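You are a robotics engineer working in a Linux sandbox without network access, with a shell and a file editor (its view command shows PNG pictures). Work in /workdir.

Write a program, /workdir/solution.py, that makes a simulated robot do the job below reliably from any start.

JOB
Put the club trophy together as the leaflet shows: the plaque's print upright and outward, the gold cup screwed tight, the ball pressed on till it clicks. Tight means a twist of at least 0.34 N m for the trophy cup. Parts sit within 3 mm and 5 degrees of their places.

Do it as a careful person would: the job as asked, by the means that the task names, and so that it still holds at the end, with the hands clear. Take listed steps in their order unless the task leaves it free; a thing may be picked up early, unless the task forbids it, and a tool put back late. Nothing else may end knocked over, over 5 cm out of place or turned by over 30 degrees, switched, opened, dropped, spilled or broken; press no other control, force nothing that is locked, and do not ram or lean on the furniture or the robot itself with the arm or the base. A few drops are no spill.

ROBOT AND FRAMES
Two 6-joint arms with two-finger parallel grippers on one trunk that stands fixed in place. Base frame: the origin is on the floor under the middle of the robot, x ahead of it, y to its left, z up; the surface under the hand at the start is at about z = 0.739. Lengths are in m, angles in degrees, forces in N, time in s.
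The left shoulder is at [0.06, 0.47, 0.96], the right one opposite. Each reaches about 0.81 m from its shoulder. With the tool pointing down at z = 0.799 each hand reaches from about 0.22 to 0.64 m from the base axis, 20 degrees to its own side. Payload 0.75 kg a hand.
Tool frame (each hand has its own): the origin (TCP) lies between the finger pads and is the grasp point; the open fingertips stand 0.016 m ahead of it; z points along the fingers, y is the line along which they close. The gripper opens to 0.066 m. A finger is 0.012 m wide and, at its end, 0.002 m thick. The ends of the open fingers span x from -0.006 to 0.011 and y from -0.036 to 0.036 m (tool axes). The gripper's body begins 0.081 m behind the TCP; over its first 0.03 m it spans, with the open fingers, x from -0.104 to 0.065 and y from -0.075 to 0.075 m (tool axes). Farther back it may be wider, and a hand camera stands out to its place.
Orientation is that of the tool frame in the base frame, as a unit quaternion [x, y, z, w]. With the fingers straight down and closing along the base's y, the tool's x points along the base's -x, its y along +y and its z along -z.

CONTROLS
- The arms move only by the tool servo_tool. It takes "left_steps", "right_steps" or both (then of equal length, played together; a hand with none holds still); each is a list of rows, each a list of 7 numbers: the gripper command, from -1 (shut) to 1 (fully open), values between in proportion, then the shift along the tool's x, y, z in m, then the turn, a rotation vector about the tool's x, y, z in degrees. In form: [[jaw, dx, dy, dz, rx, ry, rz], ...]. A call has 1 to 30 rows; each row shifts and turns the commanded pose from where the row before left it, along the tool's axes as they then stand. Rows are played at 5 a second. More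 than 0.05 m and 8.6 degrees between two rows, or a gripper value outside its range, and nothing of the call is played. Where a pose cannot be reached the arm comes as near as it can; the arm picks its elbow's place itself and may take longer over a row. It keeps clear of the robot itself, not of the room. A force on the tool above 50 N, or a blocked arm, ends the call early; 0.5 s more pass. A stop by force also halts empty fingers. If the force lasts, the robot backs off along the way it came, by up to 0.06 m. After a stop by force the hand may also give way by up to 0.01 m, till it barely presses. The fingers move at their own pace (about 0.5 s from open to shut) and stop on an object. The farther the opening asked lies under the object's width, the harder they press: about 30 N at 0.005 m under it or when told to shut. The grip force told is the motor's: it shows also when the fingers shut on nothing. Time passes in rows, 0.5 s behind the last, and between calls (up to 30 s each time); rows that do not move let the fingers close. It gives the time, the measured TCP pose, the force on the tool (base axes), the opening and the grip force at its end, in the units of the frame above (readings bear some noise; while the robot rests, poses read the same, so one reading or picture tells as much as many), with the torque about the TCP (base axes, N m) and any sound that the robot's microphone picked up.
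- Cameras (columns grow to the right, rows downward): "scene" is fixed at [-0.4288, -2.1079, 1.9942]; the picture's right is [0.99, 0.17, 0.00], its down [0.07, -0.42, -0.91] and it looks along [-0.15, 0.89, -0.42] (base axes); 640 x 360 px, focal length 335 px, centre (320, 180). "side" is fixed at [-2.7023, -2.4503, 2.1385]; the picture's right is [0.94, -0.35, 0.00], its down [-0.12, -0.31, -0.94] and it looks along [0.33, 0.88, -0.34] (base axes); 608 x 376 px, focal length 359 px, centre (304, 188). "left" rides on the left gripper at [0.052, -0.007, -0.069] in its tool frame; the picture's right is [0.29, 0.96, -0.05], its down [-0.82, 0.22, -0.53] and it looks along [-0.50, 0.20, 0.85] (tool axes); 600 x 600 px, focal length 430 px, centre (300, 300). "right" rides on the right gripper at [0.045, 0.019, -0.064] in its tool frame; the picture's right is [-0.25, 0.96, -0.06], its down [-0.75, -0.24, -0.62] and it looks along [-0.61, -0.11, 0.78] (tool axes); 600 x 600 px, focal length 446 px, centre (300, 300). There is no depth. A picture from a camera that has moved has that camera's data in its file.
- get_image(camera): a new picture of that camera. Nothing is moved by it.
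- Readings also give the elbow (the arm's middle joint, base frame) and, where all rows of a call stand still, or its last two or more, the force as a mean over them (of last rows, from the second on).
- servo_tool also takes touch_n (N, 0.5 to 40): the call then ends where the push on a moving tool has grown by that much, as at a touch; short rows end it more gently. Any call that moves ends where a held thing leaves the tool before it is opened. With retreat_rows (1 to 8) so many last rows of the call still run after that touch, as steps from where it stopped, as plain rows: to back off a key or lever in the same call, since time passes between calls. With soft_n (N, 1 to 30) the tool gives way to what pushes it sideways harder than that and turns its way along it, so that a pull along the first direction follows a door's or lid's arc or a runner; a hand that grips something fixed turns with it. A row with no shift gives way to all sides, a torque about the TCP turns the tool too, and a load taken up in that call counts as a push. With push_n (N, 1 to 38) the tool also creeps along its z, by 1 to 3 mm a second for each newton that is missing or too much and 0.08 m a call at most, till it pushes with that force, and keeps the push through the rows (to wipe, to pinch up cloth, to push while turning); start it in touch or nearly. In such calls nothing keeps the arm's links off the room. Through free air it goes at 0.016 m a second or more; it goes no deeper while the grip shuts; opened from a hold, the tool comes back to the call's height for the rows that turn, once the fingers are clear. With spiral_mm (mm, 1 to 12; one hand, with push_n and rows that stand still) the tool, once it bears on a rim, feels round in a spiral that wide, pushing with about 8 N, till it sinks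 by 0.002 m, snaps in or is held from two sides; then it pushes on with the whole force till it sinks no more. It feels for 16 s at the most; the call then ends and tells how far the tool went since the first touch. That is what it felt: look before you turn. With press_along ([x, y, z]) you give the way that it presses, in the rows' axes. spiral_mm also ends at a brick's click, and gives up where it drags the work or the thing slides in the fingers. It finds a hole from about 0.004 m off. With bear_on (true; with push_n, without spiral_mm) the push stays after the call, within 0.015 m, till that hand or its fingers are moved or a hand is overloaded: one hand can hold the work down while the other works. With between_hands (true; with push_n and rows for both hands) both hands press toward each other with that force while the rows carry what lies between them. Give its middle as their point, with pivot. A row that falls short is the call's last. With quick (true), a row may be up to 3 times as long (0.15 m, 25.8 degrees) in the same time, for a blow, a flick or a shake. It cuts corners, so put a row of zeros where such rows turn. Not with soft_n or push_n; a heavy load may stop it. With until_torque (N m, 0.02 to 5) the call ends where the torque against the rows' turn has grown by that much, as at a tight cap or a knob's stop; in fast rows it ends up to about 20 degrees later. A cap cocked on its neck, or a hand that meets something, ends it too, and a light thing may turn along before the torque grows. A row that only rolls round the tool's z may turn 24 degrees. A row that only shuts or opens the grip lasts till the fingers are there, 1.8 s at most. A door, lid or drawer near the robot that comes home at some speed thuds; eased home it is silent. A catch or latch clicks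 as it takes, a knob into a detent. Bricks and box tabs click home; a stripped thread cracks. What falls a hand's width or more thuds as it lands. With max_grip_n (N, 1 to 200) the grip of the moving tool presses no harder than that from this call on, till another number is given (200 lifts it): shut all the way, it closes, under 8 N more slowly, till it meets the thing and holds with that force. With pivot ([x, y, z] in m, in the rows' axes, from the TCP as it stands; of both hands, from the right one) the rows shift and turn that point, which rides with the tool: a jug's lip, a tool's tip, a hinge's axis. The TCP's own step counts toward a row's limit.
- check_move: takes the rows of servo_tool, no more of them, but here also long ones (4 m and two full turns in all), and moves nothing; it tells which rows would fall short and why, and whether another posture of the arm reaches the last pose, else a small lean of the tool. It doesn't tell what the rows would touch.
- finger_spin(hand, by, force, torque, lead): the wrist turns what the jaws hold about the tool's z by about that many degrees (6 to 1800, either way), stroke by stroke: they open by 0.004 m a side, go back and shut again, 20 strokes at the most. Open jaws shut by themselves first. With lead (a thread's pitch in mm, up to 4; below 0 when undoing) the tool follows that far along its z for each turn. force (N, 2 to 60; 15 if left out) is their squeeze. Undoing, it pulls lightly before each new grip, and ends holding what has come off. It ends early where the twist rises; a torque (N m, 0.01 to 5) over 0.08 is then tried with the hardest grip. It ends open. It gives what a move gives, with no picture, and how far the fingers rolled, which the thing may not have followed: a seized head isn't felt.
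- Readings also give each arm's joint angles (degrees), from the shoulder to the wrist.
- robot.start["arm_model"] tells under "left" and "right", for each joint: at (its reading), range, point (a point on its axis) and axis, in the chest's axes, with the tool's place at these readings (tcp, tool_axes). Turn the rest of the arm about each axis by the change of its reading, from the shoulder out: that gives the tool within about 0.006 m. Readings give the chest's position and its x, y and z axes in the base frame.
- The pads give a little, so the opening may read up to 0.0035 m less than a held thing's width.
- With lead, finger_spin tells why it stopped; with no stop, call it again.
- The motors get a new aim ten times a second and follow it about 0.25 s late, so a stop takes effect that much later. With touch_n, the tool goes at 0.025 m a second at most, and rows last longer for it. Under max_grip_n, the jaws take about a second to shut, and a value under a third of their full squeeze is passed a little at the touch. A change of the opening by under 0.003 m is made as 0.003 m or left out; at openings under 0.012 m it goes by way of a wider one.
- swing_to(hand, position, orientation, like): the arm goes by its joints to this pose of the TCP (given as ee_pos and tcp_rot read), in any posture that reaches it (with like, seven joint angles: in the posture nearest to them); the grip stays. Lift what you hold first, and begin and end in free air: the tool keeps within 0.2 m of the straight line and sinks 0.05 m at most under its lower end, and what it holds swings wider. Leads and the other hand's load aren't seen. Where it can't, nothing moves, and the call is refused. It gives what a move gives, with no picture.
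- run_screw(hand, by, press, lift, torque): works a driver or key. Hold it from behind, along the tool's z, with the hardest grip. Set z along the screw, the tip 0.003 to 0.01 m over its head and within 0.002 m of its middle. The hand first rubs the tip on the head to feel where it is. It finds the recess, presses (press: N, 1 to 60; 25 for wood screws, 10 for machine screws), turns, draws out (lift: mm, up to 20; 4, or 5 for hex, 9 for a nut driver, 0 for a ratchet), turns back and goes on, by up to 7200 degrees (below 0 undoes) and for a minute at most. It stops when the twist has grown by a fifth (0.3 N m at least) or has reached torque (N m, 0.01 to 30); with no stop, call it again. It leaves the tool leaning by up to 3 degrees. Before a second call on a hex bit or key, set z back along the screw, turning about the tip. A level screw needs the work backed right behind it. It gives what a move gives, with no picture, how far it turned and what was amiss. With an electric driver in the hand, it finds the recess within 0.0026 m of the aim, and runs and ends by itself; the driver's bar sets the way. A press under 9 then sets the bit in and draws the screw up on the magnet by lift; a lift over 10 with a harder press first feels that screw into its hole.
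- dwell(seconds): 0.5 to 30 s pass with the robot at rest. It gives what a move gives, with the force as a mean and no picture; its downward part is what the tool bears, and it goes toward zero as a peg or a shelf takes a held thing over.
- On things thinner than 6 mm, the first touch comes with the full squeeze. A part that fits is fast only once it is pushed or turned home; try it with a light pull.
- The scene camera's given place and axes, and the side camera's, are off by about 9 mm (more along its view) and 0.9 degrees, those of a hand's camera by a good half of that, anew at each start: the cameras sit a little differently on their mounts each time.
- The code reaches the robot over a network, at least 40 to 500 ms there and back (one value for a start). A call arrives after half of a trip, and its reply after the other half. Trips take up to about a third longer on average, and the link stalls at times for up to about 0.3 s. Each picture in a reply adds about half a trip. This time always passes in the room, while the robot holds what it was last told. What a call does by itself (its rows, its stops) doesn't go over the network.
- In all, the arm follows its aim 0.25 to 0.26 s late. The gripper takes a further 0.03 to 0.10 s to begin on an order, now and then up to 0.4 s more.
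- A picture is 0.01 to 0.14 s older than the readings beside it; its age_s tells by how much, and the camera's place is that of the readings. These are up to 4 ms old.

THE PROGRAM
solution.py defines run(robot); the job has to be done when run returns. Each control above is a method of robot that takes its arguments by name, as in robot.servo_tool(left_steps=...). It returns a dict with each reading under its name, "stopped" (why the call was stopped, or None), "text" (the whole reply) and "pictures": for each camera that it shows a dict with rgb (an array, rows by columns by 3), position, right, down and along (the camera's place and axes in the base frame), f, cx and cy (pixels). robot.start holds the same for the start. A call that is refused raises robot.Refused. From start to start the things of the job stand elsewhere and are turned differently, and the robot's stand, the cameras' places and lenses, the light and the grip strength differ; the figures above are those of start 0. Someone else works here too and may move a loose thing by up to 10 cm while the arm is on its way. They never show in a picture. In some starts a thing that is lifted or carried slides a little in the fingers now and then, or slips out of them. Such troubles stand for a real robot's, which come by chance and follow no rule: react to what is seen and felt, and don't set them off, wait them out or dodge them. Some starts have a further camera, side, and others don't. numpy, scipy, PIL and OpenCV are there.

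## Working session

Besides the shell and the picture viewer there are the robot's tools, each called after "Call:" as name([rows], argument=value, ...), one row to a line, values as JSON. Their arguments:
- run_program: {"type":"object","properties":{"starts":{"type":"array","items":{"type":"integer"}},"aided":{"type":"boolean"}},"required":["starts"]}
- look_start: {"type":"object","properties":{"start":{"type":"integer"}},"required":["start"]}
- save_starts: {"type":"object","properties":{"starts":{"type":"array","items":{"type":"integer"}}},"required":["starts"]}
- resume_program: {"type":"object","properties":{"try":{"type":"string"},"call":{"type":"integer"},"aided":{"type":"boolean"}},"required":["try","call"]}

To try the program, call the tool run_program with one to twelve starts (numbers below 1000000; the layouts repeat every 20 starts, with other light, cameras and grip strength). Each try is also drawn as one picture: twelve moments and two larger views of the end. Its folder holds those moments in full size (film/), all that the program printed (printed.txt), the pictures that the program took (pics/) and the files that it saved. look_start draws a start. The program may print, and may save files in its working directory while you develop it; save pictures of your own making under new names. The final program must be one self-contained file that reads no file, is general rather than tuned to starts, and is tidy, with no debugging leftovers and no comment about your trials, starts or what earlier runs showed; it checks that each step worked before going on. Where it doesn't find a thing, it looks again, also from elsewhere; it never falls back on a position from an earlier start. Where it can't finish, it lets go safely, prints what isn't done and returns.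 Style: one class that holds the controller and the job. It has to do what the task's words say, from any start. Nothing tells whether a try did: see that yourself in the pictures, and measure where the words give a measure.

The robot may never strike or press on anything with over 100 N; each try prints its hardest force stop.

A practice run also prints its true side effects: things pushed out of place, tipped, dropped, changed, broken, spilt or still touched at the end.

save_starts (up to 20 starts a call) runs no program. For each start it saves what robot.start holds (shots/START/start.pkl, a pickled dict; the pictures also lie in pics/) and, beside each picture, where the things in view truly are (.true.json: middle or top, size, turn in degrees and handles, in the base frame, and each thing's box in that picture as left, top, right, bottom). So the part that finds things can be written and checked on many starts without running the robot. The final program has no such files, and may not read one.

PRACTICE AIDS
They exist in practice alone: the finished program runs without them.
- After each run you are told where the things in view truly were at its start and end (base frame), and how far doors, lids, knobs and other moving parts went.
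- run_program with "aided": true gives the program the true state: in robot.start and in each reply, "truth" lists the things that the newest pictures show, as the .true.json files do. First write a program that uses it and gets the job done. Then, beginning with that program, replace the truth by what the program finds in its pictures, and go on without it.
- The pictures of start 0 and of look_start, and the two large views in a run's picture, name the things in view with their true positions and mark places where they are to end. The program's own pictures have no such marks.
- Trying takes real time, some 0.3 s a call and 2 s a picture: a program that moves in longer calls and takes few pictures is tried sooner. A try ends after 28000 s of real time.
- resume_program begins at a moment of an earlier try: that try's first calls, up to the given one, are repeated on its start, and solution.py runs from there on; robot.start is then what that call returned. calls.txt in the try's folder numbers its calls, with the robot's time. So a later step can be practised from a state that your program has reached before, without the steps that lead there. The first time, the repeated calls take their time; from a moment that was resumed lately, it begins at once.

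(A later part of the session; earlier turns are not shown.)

```bash
cd /workdir && cat src/g_seeing.py
```

```text
    # ------------------------------------------------------------ seeing

    def photograph(self, hand, picture=None):
        view = prepare(picture or self.robot.get_image(camera=hand)["pictures"][hand])
        view.hand, view.joints = hand, dict(self.joints)
        view.grippers = {h: gripper_shape(self.gap(h), whole=h != hand) for h in HANDS}
        if hand not in self.calibrated and self.gap(hand) > 0.06:
            self.calibrate_camera(view)
        return view

    def camera(self, view):
        return self.tool(view.hand, view.joints[view.hand]) @ self.state[view.hand, "mount"]

    def in_view(self, view, T):
        """The pose in the camera's frame at which a nominal shape looks as the true thing does at T."""
        return scaled(inv(self.camera(view)) @ T, 1 / self.size)

    def screens(self, view, name):
        """The shapes that may hide a thing, with their poses in the view."""
        shrink = pose(np.eye(3) / self.size) @ inv(self.camera(view))
        others = [(view.grippers[hand], shrink @ self.tool(hand, view.joints[hand])) for hand in HANDS] + [(DECK, shrink)]
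        others += [(self.forms[other], self.in_view(view, self.place(other))) for other in self.things() if other != name]
        target = apply(shrink, self.middle(name))

        def extent(form, middle):
            return np.arcsin(form.radius / norm(middle)) if form.radius < norm(middle) else np.pi

        return [(form, T) for form, T in others if angle(apply(T, form.middle), target)
                < extent(form, apply(T, form.middle)) + extent(self.forms[name], target) + 0.05]

    def calibrate_camera(self, view):
        """Finds where the camera sits from the fingertips in its picture."""
        expected, H = self.sensitivity(lambda: inv(self.state[view.hand, "mount"]))
        fit = locate(view, fingertip_shape(self.gap(view.hand)), expected, 1.3 * H @ self.cov @ H.T, tries=48)
        if fit and fit.support > 0.7:
            self.fuse(H, *testimony(fit, expected, spread(0.4, 0.2)))
            self.calibrated.add(view.hand)

    def unsettle(self, name, amount=1.0):
        """Allows for the moves that a thing can make unnoticed where it is."""
        if self.parent[name] in HANDS:
            self.loosen(name, amount ** 2 * spread((4, 0.5, 5), (2, 8, 4)), PADS)
        elif self.parent[name] != "room":
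            self.loosen(name, amount ** 2 * spread((1.5, 1.5, 4), 3))
        else:
            lean = 20 if name == "ball" else 3 if name == "plaque" or KINDS[name] is CUE else 0.1
            self.loosen(name, amount ** 2 * spread((5, 5, 0.1), (lean, lean, max(lean, 5))), pose(p=self.state[name][:3, 3]))

    def measure(self, view, name, stale=False):
        """Fits a thing to a picture and takes the fit in. Gives the share of the thing that was seen,
        or, negative, the share that should have been seen and wasn't."""
        form, screens = self.forms[name], self.screens(view, name)
        expected, H = self.sensitivity(lambda: self.in_view(view, self.place(name)))
        samples = trace(view, form, expected, screens)
        if samples.share < 0.15 or len(samples.index) < 25:
            return 0.0
        kept = self.cov.copy()
        self.unsettle(name)
        wide, self.cov = H @ self.cov @ H.T + spread(1.5, 1), kept
        tight = H @ self.cov @ H.T
        fits = []
        for covariance, tries in ((tight + wide / 16, 6), (wide, 30)):
            fit = locate(view, form, expected, covariance, screens, tries)
            fits += [fit] if fit and convincing(fit, KINDS[name].support) else []
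            if fits and fit and fit.support > KINDS[name].support + 0.1:
                break
        if not fits:
            return -samples.share
        fit = max(fits, key=merit)
        noise = spread(0.15, 0.3) + (stale or name in ("rack", "stand")) * spread(0.8, 0.3)
        information, gradient = testimony(fit, expected, noise)
        relief = [gradient @ c @ inv(np.eye(6) + information @ c) @ gradient for c in (tight, wide)]
        if relief[1] - relief[0] > 30:
            self.unsettle(name)
            self.cov[self.slots[view.hand, "play"], self.slots[view.hand, "play"]] += PLAY
        self.fuse(H, information, gradient)
        return fit.share

    def look(self, hand, *names):
        """Takes a picture and measures the named things in it."""
        view = self.photograph(hand)
        view.seen = {name: self.measure(view, name) for name in names if self.known(name)}
        return view

    def sightings(self, view, name, rests):
        """Scores and poses of where a picture may show a thing that lies on the table in one of the rests."""
        form, camera, found = self.forms[name], self.camera(view), []
        rests = shift(z=self.table) @ scaled(rests, self.size)
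        colour = cv2.blur(view.maps[KINDS[name].colours].max(0), (2, 2))
        away = cv2.distanceTransform((colour < 0.4).astype(np.uint8), cv2.DIST_L2, 3)
        fingers = [(view.grippers[view.hand], pose(np.eye(3) / self.size) @ inv(self.state[view.hand, "mount"]))]

        def along(ray, rest):
            ray, middle = camera[:3, :3] @ unit(ray), apply(rest, form.middle * self.size)
            return shift(*(camera[:3, 3] - middle + ray * (middle[2] - camera[2, 3]) / min(ray[2], -0.01))[:2]) @ rest

        def slid(T, reach, screens=()):
            score, moved = slide(view, form, scaled(inv(camera) @ T, 1 / self.size), reach, screens)
            return score, along(apply(moved, form.middle), T)

        for v, u in itertools.product(*[range(50, n, 100) for n in view.rgb.shape[:2]]):
            ray = np.r_[((u, v) - view.centre) / view.f, 1]
            distance = norm((along(ray, rests[0]) - camera)[:3, 3])
            if distance < 0.65 and away[v // 2, u // 2] < 35 + 0.25 * view.f * form.radius / distance:
                best = sorted((slid(along(ray, rest), 56) for rest in rests), key=lambda s: -s[0])
                found += [slid(T, 10, fingers) for _, T in best[:4]]
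        return found

    def search(self, name, views, rests):
        """Looks for a thing all over these pictures. It counts as found if more than one of them shows it."""
        self.parent.pop(name, None)
        found = sorted(((score, T, view) for view in views for score, T in self.sightings(view, name, rests)),
                       key=lambda s: -s[0])
        before, tried, best = self.belief(), [], (1.1, self.belief())
        for _, T, source in found:
            if any(norm(offset(T, other) / np.repeat([0.03, 0.4], 3)) < 1 for other in tried):
                continue
            tried.append(T)
            self.suppose(name, T, spread(20, 6))
            self.assume_resting(name, scaled(shift(z=-self.table) @ T, 1 / self.size))
            evidence = self.measure(source, name, stale=True)
            if evidence > 0:
                evidence += sum(self.measure(view, name, stale=True) for view in views if view is not source)
            if evidence > best[0]:
                best = evidence, self.belief()
            self.believe(before)
            if evidence > 1.7 or len(tried) == 8:
                break
        self.believe(best[1])
        return name in self.parent

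    def vantage(self, hand, points, distances, elevations, ignore, earlier, side):
        """The cost and the tool pose of the best view of the points that differs from the earlier views
        and lies towards the vector side."""
        focus, eye = points.mean(0), self.state[hand, "mount"][:3, 3]
        grid = np.array(list(itertools.product(range(0, 360, 20), elevations, distances)))
        cameras = shift(*focus) @ about_z(grid[:, 0]) @ about_y(90 + grid[:, 1]) @ shift(z=-grid[:, 2])
        tools = cameras[:, None] @ about_z(np.arange(0, 360, 30)) @ inv(pose(rot_between(EZ, unit(0.04 * EZ - eye)), eye))
        cost = self.effort(hand, [tools], margin=0.05, tips=1)
        cost += 0.15 * np.nan_to_num(norm(self.solve(hand, tools) - self.joints[hand], axis=-1))
        cost += (np.abs(grid[:, 1:] - grid[0, 1:]) @ (1 / 40, 6))[:, None]
        cost += (norm(side) + cameras[:, :3, 2] @ side)[:, None]
        screens = [(self.forms[name], self.place(name) @ pose(self.size * np.eye(3)))
                   for name in self.things() if name not in ignore]
        screens += [(gripper_shape(self.gap(OTHER[hand]), whole=True), self.tool(OTHER[hand])), (DECK, pose())]
        for i in np.flatnonzero(np.isfinite(cost).any(1)):
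            eye = cameras[i, :3, 3]
            cost[i] += 5 * np.any([hidden(form, apply(inv(T), eye), apply(inv(T), points)) for form, T in screens], 0).mean()
            cost[i] += sum(2 * (unit(self.camera(view)[:3, 3] - focus) @ unit(eye - focus)) ** 4 for view in earlier)
        best = np.unravel_index(cost.argmin(), cost.shape)
        return cost[best], tools[best]

    def go_and_see(self, points, distances, elevations, ignore=(), earlier=(), side=(0, 0, 0)):
        """Takes the best placed free hand to a good view of the points, and names it."""
        options = {hand: self.vantage(hand, points, distances, elevations, ignore, earlier, side)
                   for hand in self.free_hands()}
        hand = min(options, key=lambda h: options[h][0])
        if not np.isfinite(options[hand][0]):
            raise RuntimeError("no camera can get a view")
        self.travel(hand, options[hand][1])
        self.set_jaws(hand, FULL_GAP)
        return hand

    def corners(self, name):
        corners = self.forms[name].corners
        return apply(self.place(name), corners[::len(corners) // 30 + 1] * self.size)

    def inspect(self, name, earlier=(), elevations=(55, 40, 70, 85), side=(0, 0, 0)):
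        """Has a close look at a thing, and at the base if it sits on that."""
        distances = 0.1 + 1.7 * self.forms[name].radius + np.array([0.02, 0.07, 0.13, 0.2])
        hand = self.go_and_see(self.corners(name), distances, elevations, [name], earlier, side)
        return self.look(hand, *self.bearers(name), name)

    def bearers(self, name):
        parent = self.parent[name]
        return self.bearers(parent) + [parent] if parent in KINDS else []

    def survey(self, jitter):
        """Pictures of the whole work place from above."""
        views = []
        for hand in HANDS:
            self.park(hand)
        for hand in self.free_hands():
            self.set_jaws(hand, FULL_GAP)
            views.append(self.photograph(hand))
            for x, y, heading, lean in STATIONS + jitter * self.random.uniform(-1, 1, STATIONS.shape) * (0.03, 0.05, 30, 10):
                T = shift(x, -SENSE[hand] * y, self.table + 0.31) @ about_z(SENSE[hand] * heading) @ about_y(180 + lean)
                if self.effort(hand, [T[None]], margin=0.03, tips=1) < 3:
                    self.travel(hand, T)
                    views.append(self.photograph(hand))
            self.park(hand)
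        return views

    def confirm(self, name, views, T, covariance, parent="room"):
        """Whether the pictures show a thing at about T in parent; if not, it stays unknown."""
        self.parent.pop(name, None)
        before = self.belief()
        self.suppose(name, T, covariance, parent)
        if sum(self.measure(view, name, stale=True) for view in views) < 0.9:
            self.believe(before)
        return name in self.parent

    def find_in_holder(self, name, views):
        holder, slots = HOLDERS[name]
        for slot in scaled(np.array(slots), MM * self.size) if holder in self.parent else ():
            taken = any(norm((self.place(other) - self.place(holder) @ slot)[:3, 3]) < 0.02
                        for other in HOLDERS if other in self.parent and other != name)
            if not taken and self.confirm(name, views, slot, spread((4, 4, 1), 2), holder):
                self.attach(name, "room")
                return True
        return False

    def identify(self, name, views):
        """Looks for a thing in the pictures: in its holder or seat, standing on the table, or fallen over."""
        kind, seat = KINDS[name], SEATS.get(name)
        plain = self.forms[name] = dict(ball=GLOBE, plaque=BLANK).get(name, kind.form)
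        if name in HOLDERS and self.find_in_holder(name, views):
            return
        if self.done and seat and self.known(seat.host):
            if self.confirm(name, views, scaled(seat.pose @ shift(z=seat.proud), self.size), spread(4, 4), seat.host):
                return
        self.forms[name] = dict(plaque=kind.form, stand=stand_shape(filled=not self.done)).get(name, plain)
        any(self.search(name, views, rests) for rests in (kind.rests, kind.fallen) if rests is not None)
        self.forms[name] = plain

    def find_missing(self):
        """Finds what is missing: first round the place where it was last seen, then over the whole table,
        from new places each time."""
        for attempt in range(1 if self.last_seen is None else 0, 5):
            if all(self.known(name) for name in ("base", *SEATS)):
                return
            if attempt == 4:
                raise LookupError("can't find the " + " or the ".join(name for name in KINDS if name not in self.parent))
            if attempt:
                views = self.survey(jitter=attempt > 1)
            else:
                views, around = [], np.r_[self.last_seen[:2], self.table + 0.02] + directions(20) * (0.09, 0.09, 0)
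                for _ in range(3):
                    views.append(self.photograph(self.go_and_see(around, (0.33, 0.4), (65, 55, 80), (), views)))
            for name in self.things():
                if self.parent[name] == "room" and sum(self.measure(view, name, stale=True) for view in views) < -1.2:
                    del self.parent[name]
            for name in KINDS:
                if name not in self.parent:
                    self.identify(name, views)
            if self.bench is None and self.known("rack"):
                self.bench = inv(self.place("rack"))

    def find_peg(self):
        """Finds which way the ball's peg points."""
        ways = [rot_between(-EZ, way) for way in directions(260) if way[2] > -0.5]
        scores, views = np.zeros(len(ways)), []
        while len(views) < 2 or scores.max() < 0.25:
            if len(views) == 5:
                raise RuntimeError("the ball's peg doesn't show")
            view = self.inspect("ball", views)
            self.require(view, "ball")
            views.append(view)
            screens = self.screens(view, "ball")
            for i, R in enumerate(ways):
                T = self.in_view(view, pose(R, self.place("ball")[:3, 3]))
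                cover = screens + [(GLOBE, T)]
                scores[i] += trace(view, PEG, T, cover).share * (slide(view, PEG, T, 1, cover)[0] - 0.8)
        self.forms["ball"] = KINDS["ball"].form
        self.suppose("ball", pose(ways[scores.argmax()], self.place("ball")[:3, 3]), spread(2, 12))
        for view in views:
            self.measure(view, "ball", stale=view is not views[-1])

    def read_print(self, view):
        """Turns the believed plaque so that its print is where the view shows it."""
        self.require(view, "plaque")
        T = self.in_view(view, self.place("plaque"))
        printed, balance = lettering(view, T, self.screens(view, "plaque"))
        if printed is not None and printed != (inv(T)[1, 3] < 0):
            self.state["plaque"] = self.state["plaque"] @ BACK_TO_FRONT
        if printed and abs(balance) > 0.025:
            self.forms["plaque"] = KINDS["plaque"].form
            if balance < 0:
                self.state["plaque"] = self.state["plaque"] @ UPSIDE_DOWN
                self.unsettle("plaque", 0.2)

    def require(self, view, name):
        """Gives a thing up for lost if it should have shown in the view and didn't."""
        if view.seen[name] < -0.3:
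            self.lose(name)

    def lose(self, name):
        self.last_seen = self.middle(name)
        del self.parent[name]
        raise RuntimeError(f"the {name} isn't where it was")
```

```bash
cd /workdir && cat src/h_moving.py
```

```text
    # ------------------------------------------------------------ moving

    def spheres(self, hand, q, gap, load=True):
        """Centres and radii of spheres that fill the forearm, the hand and what it holds, at each posture."""
        local, name = hand_spheres(gap, self.state[hand, "mount"][:3, 3]), self.held(hand)
        if load and name:
            form = self.forms[name]
            points = np.vstack([p[::len(p) // 24 + 1, :3] for p in (form.corners, form.edges, form.walls)])
            local = np.vstack([local, np.c_[apply(self.state[name], points * self.size), np.full(len(points), 3 * MM)]])
        forearm, tool = links(hand, q + self.state[hand, "zeros"])
        centres = np.concatenate([apply(forearm, np.outer(np.arange(6) * 0.05, EZ)), apply(tool, local[:, :3])], -2)
        return centres, np.r_[np.full(6, 0.048), local[:, 3]]

    def clearance(self, hand, q, gap=None, ignore=(), tips=1):
        """The free room round the arm at each posture, as far as it is under some centimetres.
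        The room at the fingertips counts tips times, and again so often over the table."""
        gap = max(self.gap(hand), self.jaws[hand]) if gap is None else gap
        centres, radii = self.spheres(hand, q, gap, self.held(hand) not in ignore)
        height = centres[..., 2] - self.table
        room = distance_to(DECK, centres, 0)
        for shoulder in SHOULDER.values():
            away = centres - shoulder[:3, 3]
            room = np.minimum(room, np.maximum(norm(away[..., :2], axis=-1) - 0.09, away[..., 2] - 0.08))
        if self.bench is not None:
            room = np.minimum(room, np.maximum(BACKDROP - apply(self.bench, centres)[..., 1], height - BACKDROP_HEIGHT))
        for name in self.things():
            if name not in ignore and self.parent[name] not in HANDS:
                local = apply(inv(self.place(name)), centres) / self.size
                room = np.minimum(room, self.size * distance_to(self.forms[name], local, radii + 0.04))
        if OTHER[hand] not in ignore:
            others, sizes = self.spheres(OTHER[hand], self.joints[OTHER[hand]], self.gap(OTHER[hand]))
            near = ((centres > others.min(0) - 0.14) & (centres < others.max(0) + 0.14)).all(-1)
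            room[near] = np.minimum(room[near], (cdist(centres[near], others) - sizes).min(1) - 0.01)
        weights = np.where(radii < 6 * MM, tips, 1)
        return np.minimum((room - radii) * weights, (height - radii) * weights ** 2).min(-1)

    def effort(self, hand, stations, gap=None, ignore=(), margin=0.012, tips=3):
        """The cost of passing through the tool poses stations[0], stations[1], ...; infinite where it can't be done."""
        q = self.solve(hand, np.array(stations))
        cost = np.where(np.ptp(q, axis=0).max(-1) < 1.0, strain(q).max(0), np.inf)
        able = np.isfinite(cost)
        if able.any():
            room = self.clearance(hand, q[:, able], gap, ignore, tips).min(0)
            cost[able] += np.where(room > 0, 4 * ramp(room, margin, 0) ** 2, np.inf)
        return cost

    def lag(self, hand, q, way):
        """By how much weight and friction keep each joint from its aim while it turns this way (-1 to 1)."""
        forearm, tool = links(hand, q)
        lever = sum(norm((T - SHOULDER[hand])[..., :2, 3], axis=-1, keepdims=True) * share
                    for T, share in ((forearm @ FOREARM, 0.8), (tool, 0.2)))
        sag = np.radians([-0.06, -0.2, -0.15, 0, 0.35, -0.08] + lever * [0, 4.2, 0, 0, 0, 0])
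        friction = np.radians([0.2, 0.45, 0.3, 0.28, 0.3, 0.25] + lever * [0, 1.4, 0, 0, 0, 0])
        return sag - way * friction + self.lag_trim[hand][0] * (1 - way) / 2 + self.lag_trim[hand][1] * (1 + way) / 2

    def anchor(self, hand):
        """Gives the arm a known aim that keeps it where it is."""
        self.aims[hand] = self.joints[hand] - self.lag(hand, self.joints[hand], 0)
        T = forward(hand, self.aims[hand])
        self.note(self.robot.swing_to(hand=hand, position=T[:3, 3].tolist(),
                                      orientation=Rotation.from_matrix(T[:3, :3]).as_quat().tolist(),
                                      like=np.insert(np.degrees(self.aims[hand]), 2, 0).tolist()))

    def command(self, hand, aims, **stops):
        """Sends the arm's aim through these joint angles. Tells whether one of the stops ended the move."""
        aims = np.clip(aims, LOWEST - 2 * DEG, HIGHEST + 2 * DEG)
        aims = np.vstack([self.aims[hand], resample(hand, [self.aims[hand], *aims, aims[-1]], 0.045, 8 * DEG)])
        T = forward(hand, aims)
        steps = inv(T[:-1]) @ T[1:]
        rows = np.c_[np.full(len(steps), 2 * self.jaws[hand] / FULL_GAP - 1), steps[:, :3, 3],
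                     Rotation.from_matrix(steps[:, :3, :3]).as_rotvec(degrees=True)]
        for first in range(0, len(rows), 30):
            reply = self.robot.servo_tool(**{hand + "_steps": rows[first:first + 30].tolist()}, **stops)
            self.note(reply)
            self.aims[hand] = aims[:first + 31][-1]
            if reply["stopped"] or "approached as far" in reply["text"]:
                for each in HANDS:
                    self.anchor(each)
                if self.held(hand) and "left the tool" in reply["text"]:
                    self.lose(self.held(hand))
                if stops:
                    return True
                raise RuntimeError(f"the {hand} arm didn't get there: {reply['stopped'] or 'out of reach'}")
        return False

    def follow(self, hand, path, force=None, **stops):
        """Moves the joints along a path, aiming ahead by their lag and by what the force on the work takes.
        A move without a force goes through free air and teaches that lag."""
        path = np.vstack([self.joints[hand], path])
        if not np.isfinite(path).all():
            raise RuntimeError(f"the {hand} arm can't reach")
        way = np.clip(np.diff(path, axis=0) / (0.04 * DEG), -1, 1)
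        aims = path - self.lag(hand, path, np.vstack([way[0], way]))
        if force is not None:
            aims += [force @ derivative(lambda angles: forward(hand, angles), q)[:3] / STIFFNESS for q in path]
        stopped = self.command(hand, aims, **stops)
        if force is None:
            miss = np.clip(self.joints[hand] - path[-1], -DEG, DEG) * [0.3, 0.6, 0.3, 0.2, 0.2, 0.2]
            self.lag_trim[hand] = np.clip(self.lag_trim[hand] + miss * (way[-1] == [[-1], [1]]), -TRIM, TRIM)
        return stopped

    def glide(self, hand, T, stride=0.008, force=None):
        """Moves the tool straight to T."""
        start = self.tool(hand)
        step = offset(T, start)
        count = int(max(norm(step[:3]) / stride, norm(step[3:]) / (4 * DEG))) + 1
        path = self.solve(hand, np.array([nudged(start, step * k / count) for k in range(count + 1)]))
        if not np.abs(np.diff(path, axis=0)).max() < 1:
            raise RuntimeError(f"the {hand} arm can't reach")
        self.follow(hand, path[1:], force)

    def travel(self, hand, T):
        """Takes the tool to T by the shortest of some ways over and round what stands there."""
        def detours(q):
            here = self.tool(hand, q)
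            inward = unit((SHOULDER[hand] - here)[:3, 3] * (1, 1, 0))
            moves = [up * EZ + back * inward for up in (0, 0.04, 0.09, 0.15, 0.24) for back in (0, 0.07, 0.16)]
            postures = self.solve(hand, pose(p=moves) @ here)
            return np.clip(postures[np.isfinite(postures).all(1)], LOWEST, HIGHEST)

        def length(corners):
            points = forward(hand, np.array(corners))[:, :3, 3]
            return norm(np.diff(points, axis=0), axis=1).sum() + 0.05 * norm(np.diff(corners, axis=0), axis=1).sum()

        start, goal = self.joints[hand], self.solve(hand, T)
        if not np.isfinite(strain(goal)):
            raise RuntimeError(f"the {hand} arm can't reach")
        ways = sorted(([start, a, b, goal] for a, b in itertools.product(detours(start), detours(goal))), key=length)
        best = np.inf, None
        for corners in [[start, goal]] + ways:
            path = np.vstack([start, resample(hand, corners, 0.025, 6 * DEG)])
            room = self.clearance(hand, path)
            gone = np.r_[0, np.cumsum(norm(np.diff(forward(hand, path)[:, :3, 3], axis=0), axis=1))]
            wanted = np.minimum(0.03, np.minimum(room[0] + 0.25 * gone, room[-1] + 0.25 * (gone[-1] - gone)))
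            if room.min() > min(room[0], room[-1], 0.012) - 0.003 and (wanted - room).max() < best[0]:
                best = (wanted - room).max(), path[1:]
            if best[0] < 0.003:
                break
        if best[1] is None:
            raise RuntimeError(f"the {hand} arm has no free way")
        self.follow(hand, best[1])

    def park(self, hand):
        T = shift(0.25, -0.38 * SENSE[hand], self.table + 0.33) @ about_y(180)
        if norm(offset(T, self.tool(hand))) > 0.06:
            self.travel(hand, T)

    def set_jaws(self, hand, gap):
        if gap != self.jaws[hand] or gap > self.gap(hand) + 5 * MM:
            self.jaws[hand] = gap
            self.command(hand, [self.aims[hand]] * 3)

    def settle(self, hand, T, tip, tolerance):
        """Corrects the arm until tip, a pose in the tool, is sideways within tolerance of where T puts it."""
        scales = np.r_[tolerance, tolerance, 1.5 * MM, np.full(3, 1.2 * DEG)]

        def miss(q):
            return offset(inv(T @ tip) @ self.tool(hand, q) @ tip, pose()) / scales

        for attempt in range(10):
            error = miss(self.joints[hand])
            if max(norm(error[:2]), np.abs(error).max()) < 1 + 0.15 * attempt:
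                return
            ease = np.radians([3, 2 if np.abs(error[2:]).max() > 0.8 else 0, 1.5, 1.5, 1.5, 3])
            J = derivative(miss, self.joints[hand]) * ease
            self.follow(hand, [self.joints[hand] - ease * np.linalg.solve(J.T @ J + np.eye(6), J.T @ error)])
```

```bash
cd /workdir && cat src/i_handling.py
```

```text
    # ------------------------------------------------------------ planning grips

    def grips(self, family):
        """A family of grips as poses of the tool in the part's frame."""
        return scaled(family.poses, self.size) @ shift(z=-family.pads)

    def opening(self, width):
        return min(width * self.size + 0.016, FULL_GAP)

    def goal(self, name):
        return self.place(SEATS[name].host) @ scaled(SEATS[name].pose, self.size)

    def rise(self, name, seated):
        """The shift that lifts a part free."""
        if not seated:
            return shift(z=0.04)
        depth = (ROD_TOP - BLOCK_TOP) * MM if name == "column" else SEATS[name].depth
        return pose(p=self.goal(name)[:3, 2] * (depth * self.size + 0.022))

    def handling(self, hand, name, T, grips, width, seated=False):
        """For each grip, the least cost of taking or leaving a part at T, and the tool's pose for it."""
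        spins = UPRIGHT if name == "plaque" else about_z(np.arange(0, 360, 10) + np.degrees(np.arctan2(T[2, 1], T[2, 0])))
        tools = T @ spins[:, None] @ grips
        stations = [tools @ shift(z=-back) for back in (0, 0.025, 0.055)] + [self.rise(name, seated) @ tools]
        cost = self.effort(hand, stations, self.opening(width), (name, OTHER[hand])) + 1 + tools[..., 2, 2]
        return cost.min(0), tools[cost.argmin(0), np.arange(len(grips))]

    def leaving(self, hand, name, T, seated=False):
        """The cost and the tool's pose for leaving the held part at T."""
        cost, tools = self.handling(hand, name, T, inv(self.state[name])[None], self.widths[hand], seated)
        return cost[0], tools[0]

    def transfer(self, name, start, end=None, seated=False, detour=np.inf):
        """The best way for one hand to take a part from start to end, or to its seat.
        A grip that doesn't get there costs detour."""
        options = []
        for hand, family in itertools.product(HANDS, KINDS[name].grips):
            grips = self.grips(family)
            cost, tools = self.handling(hand, name, start, grips, family.width, seated)
            able = np.isfinite(cost)
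            if able.any():
                there = self.goal(name) if end is None else end
                onward = self.handling(hand, name, there, grips[able], family.width, seated=end is None)[0]
                cost[able] += family.prices[able] + np.minimum(onward, detour)
            options.append(Record(cost=cost.min(), hand=hand, grip=inv(start) @ tools[cost.argmin()], width=family.width))
        return min(options, key=lambda option: option.cost)

    def footprint(self, name):
        """Points of the table over which a thing lies."""
        form = self.forms[name]
        return apply(self.place(name), np.vstack([form.corners, form.edges[::8, :3], form.walls[::8, :3]]) * self.size)[:, :2]

    def free_spots(self, name):
        """Free places on the table for a part, the handiest first."""
        spots = np.array(list(itertools.product(np.arange(0.25, 0.5, 0.04), np.arange(-0.4, 0.41, 0.04))))
        taken = [self.footprint(other) for other in self.things() if other != name]
        taken += [self.footprint("base") + share * (self.site - self.rod()[:2, 3]) for share in (0.5, 1)]
        room = cdist(spots, np.vstack(taken)).min(1) - self.forms[name].radius
        along, behind, _ = apply(self.bench, np.c_[spots, np.full(len(spots), self.table)]).T
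        reach = cdist(spots, [T[:2, 3] for T in SHOULDER.values()]).min(1)
        cost = norm(spots - self.middle(name)[:2], axis=1) + np.abs(reach - 0.38) + 0.2 * ramp(room, 0.05, 0)
        return [spots[i] for i in cost.argsort() if room[i] > 0.005 and -0.58 < along[i] < 0.12 and -0.2 < behind[i] < 0]

    def relay(self, name, cost_of):
        """The best pose on the table at which to leave a part for a new grip; cost_of tells what getting there costs."""
        best = np.inf, None
        for rank, spot in enumerate(self.free_spots(name)[:25]):
            for T in shift(*spot, self.table) @ scaled(RELAYS[name], self.size):
                cost = 0.3 * rank + cost_of(T)
                if cost < best[0]:
                    cost += min(self.transfer(name, T).cost, 2 * DETOUR) if self.done else 0
                    best = min(best, (cost, T), key=lambda option: option[0])
            if best[0] < 1.5 * (rank + 1):
                break
        if best[1] is None:
            raise RuntimeError(f"there is no place to set the {name} down")
        return best[1]

    # ------------------------------------------------------------ handling parts

    def grasped(self, hand):
        width = self.widths[hand] * self.size
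        return max(width - 6 * MM, 0.35 * width) < self.gap(hand) < width + 4 * MM

    def approach(self, hand, name, grip, gap, tolerance=1.2 * MM):
        """Brings the open fingers to a grip, looking at the thing again on the way."""
        self.travel(hand, self.place(name) @ grip @ shift(z=-0.055))
        self.set_jaws(hand, FULL_GAP)
        self.require(self.look(hand, *self.bearers(name), name), name)
        self.jaws[hand] = gap
        self.glide(hand, self.place(name) @ grip @ shift(z=-0.025))
        self.require(self.look(hand, name), name)
        self.settle(hand, self.place(name) @ grip @ shift(z=-0.022), PADS, 1.5 * MM)
        self.glide(hand, self.place(name) @ grip @ shift(z=-0.002), 0.005)
        if apply(self.place(name) @ grip, FINGERTIPS)[:, 2].min() < self.table + 2.5 * MM:
            self.glide(hand, shift(z=-2 * MM) @ self.place(name) @ grip, 2 * MM, TOUCH)
        else:
            self.settle(hand, self.place(name) @ grip, PADS, tolerance)

    def grasp(self, hand, name, grip, width):
        self.approach(hand, name, grip, self.opening(width))
        self.widths[hand] = width
        self.set_jaws(hand, 0)
        if not self.grasped(hand):
            self.withdraw(hand)
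            self.unsettle(name)
            raise RuntimeError(f"the fingers missed the {name}")
        self.attach(name, hand)
        self.loosen(name, spread((1, 2, 1), (2, 3, 3)), PADS)
        self.assume(lambda: (self.state[name] @ grip @ PADS)[1:2, 3], [0.4 * MM])

    def pick(self, name, plan):
        if not np.isfinite(plan.cost):
            raise RuntimeError(f"no hand can take the {name}")
        rise = self.rise(name, self.parent[name] != "room")
        self.park(OTHER[plan.hand])
        self.grasp(plan.hand, name, plan.grip, plan.width)
        self.glide(plan.hand, rise @ self.tool(plan.hand), 0.006, TOUCH)
        self.check_hold(plan.hand, name)

    def check_hold(self, hand, name):
        if not self.grasped(hand):
            self.lose(name)
        self.unsettle(name, 0.3)
        return self.look(hand, name)

    def withdraw(self, hand):
        self.set_jaws(hand, self.opening(self.widths[hand]))
        self.glide(hand, self.tool(hand) @ shift(z=-0.05), force=TOUCH)

    def release(self, hand, name, parent):
        self.attach(name, parent)
        self.unsettle(name, 0.5)
        self.withdraw(hand)

    def over(self, name, T, height):
        """The tool's pose that holds a part height above T, along T's axis; a round part keeps its spin."""
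        here = self.place(name)
        R = T[:3, :3] if name == "plaque" else rot_between(here[:3, 2], T[:3, 2]) @ here[:3, :3]
        return pose(R, apply(T, height * EZ)) @ inv(self.state[name])

    def put_down(self, hand, name):
        T = self.relay(name, lambda there: self.leaving(hand, name, there)[0])
        self.park(OTHER[hand])
        self.travel(hand, self.rise(name, False) @ self.leaving(hand, name, T)[1])
        self.check_hold(hand, name)
        self.glide(hand, shift(z=8 * MM) @ self.over(name, T, 0))
        self.glide(hand, shift(z=-3 * MM) @ self.over(name, T, 0), 2 * MM, TOUCH)
        self.release(hand, name, "room")
        self.require(self.look(hand, name), name)

    def present(self, hand, name, tools, prices):
        """Holds a part up so that the other hand can take one of these tool poses in the part's frame; gives that one."""
        places = self.random.uniform((0.22, -0.15, 0.1), (0.45, 0.15, 0.3), (4000, 3)) + self.table * EZ
        poses = pose(Rotation.random(len(places), self.random).as_matrix(), places)
        own = poses @ inv(self.state[name])
        cost = self.effort(hand, [own, own @ shift(z=-0.05)], FULL_GAP, [OTHER[hand]], 0.05, 1) + 4 * places[:, 2]
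        best = cost.argsort()[:400]
        stations = [poses[best, None] @ tools @ shift(z=-back) for back in (0, 0.055)]
        cost = cost[best, None] + prices + self.effort(OTHER[hand], stations, FULL_GAP, [hand], 0.05, 1)
        if not np.isfinite(cost).any():
            raise RuntimeError(f"the other hand can't get to the {name}")
        i, j = np.unravel_index(cost.argmin(), cost.shape)
        self.park(OTHER[hand])
        self.travel(hand, own[best[i]])
        self.check_hold(hand, name)
        return tools[j]

    def crowding(self, hand, name, tools):
        """What it costs that the other hand comes near this one at these tool poses in the held part's frame."""
        own, others = (hand_spheres(FULL_GAP, self.state[h, "mount"][:3, 3]) for h in (hand, OTHER[hand]))
        room = np.array([(cdist(apply(self.state[name] @ T, others[:, :3]), own[:, :3]) - own[:, 3] - others[:, 3:]).min()
                         for T in tools])
        return np.where(room > 6 * MM, 3 * ramp(room, 0.03, 0) ** 2, np.inf)

    def show_print(self, hand):
        """Holds the plaque up to the other hand's camera."""
        cameras = [pose(p=BLANK.middle) @ about_x(-90) @ about_z(around) @ about_y(slant) @ shift(z=-0.22) @ about_z(roll)
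                   for around in range(0, 360, 90) for slant in (20, 40) for roll in range(0, 360, 60)]
        tools = cameras @ inv(self.state[OTHER[hand], "mount"])
        tool = self.present(hand, "plaque", tools, self.crowding(hand, "plaque", tools))
        self.travel(OTHER[hand], self.place("plaque") @ tool)
        self.set_jaws(OTHER[hand], FULL_GAP)
        self.read_print(self.look(OTHER[hand], "plaque"))

    def hand_over(self, giver, name):
        taker, family = OTHER[giver], KINDS[name].grips[0]
        grips = self.grips(family)
        onward = self.handling(taker, name, self.goal(name), grips, family.width, seated=True)[0]
        prices = family.prices + np.minimum(onward, DETOUR) + self.crowding(giver, name, grips)
        self.grasp(taker, name, self.present(giver, name, grips, prices), family.width)
        self.withdraw(giver)
        self.park(giver)
        self.check_hold(taker, name)

    def height(self, name):
        """How far a part is from its seat, along the seat's axis."""
        return (inv(self.goal(name)) @ self.place(name))[2, 3]

    def watch(self, name, earlier):
        """The free hand looks at the held part and at the mouth of its seat from the side."""
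        mouth = apply(self.goal(name), self.size * (SEATS[name].tip + SEATS[name].depth + 4 * MM) * EZ)
        points = np.vstack([self.corners(name), mouth + directions(40) * (0.03, 0.03, 0)])
        view = self.look(self.go_and_see(points, (0.19, 0.24, 0.3, 0.38), (28, 15, 42, 56), [name], earlier), *self.done, name)
        if sum(view.seen[other] for other in self.done) < -0.4:
            self.require(self.inspect("base"), "base")
        return view

    def insert(self, hand, name):
        """Brings the held part over its seat, lines it up by both cameras, lowers it as far as it goes and lets go."""
        seat, helper = SEATS[name], OTHER[hand]
        depth, proud = seat.depth * self.size, seat.proud * self.size

        def lower(height, stride, force=TOUCH):
            self.glide(hand, self.over(name, self.goal(name), height), stride, force)

        def line_up(height):
            tip = self.state[name] @ shift(z=seat.tip * self.size)
            self.settle(hand, self.over(name, self.goal(name), height), tip, seat.tolerance)

        def feel_round(radius):
            a = np.linspace(0, 4 * np.pi, 20)
            r = radius * np.sin(a / 4) ** 0.5
            circle = self.goal(name) @ shift(r * np.cos(a), r * np.sin(a))
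            tools = np.array([self.over(name, T, self.height(name) - 6 * MM) for T in circle])
            self.follow(hand, self.solve(hand, tools), TOUCH)

        self.park(helper)
        self.travel(hand, self.rise(name, True) @ self.leaving(hand, name, self.goal(name), seated=True)[1])
        views = [self.check_hold(hand, name)]
        views.append(self.watch(name, views))
        for attempt in range(4):
            views.append(self.watch(name, views))
            lower(depth + 7 * MM, 5 * MM, None)
            line_up(depth + 4 * MM)
            self.look(helper, seat.host, name)
            line_up(depth + 4 * MM)
            lower(depth - 6 * MM, 2 * MM)
            if self.height(name) > depth - 3 * MM:
                feel_round((1.2 + 0.4 * attempt) * MM)
                self.check_hold(hand, name)
            self.look(helper, seat.host, name)
            if self.height(name) < depth - 3 * MM:
                break
            lower(depth + 20 * MM, 5 * MM)
            self.check_hold(hand, name)
        else:
            raise RuntimeError(f"the {name} doesn't go in")
        for _ in range(5):
            before = self.height(name)
            lower(max(before - 14 * MM, proud - 2 * MM), 3 * MM)
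            if self.height(name) < proud + 1.5 * MM:
                break
            if self.height(name) > before - 1 * MM:
                feel_round(0.8 * MM)
        self.look(helper, seat.host, name)
        self.release(hand, name, seat.host)
```

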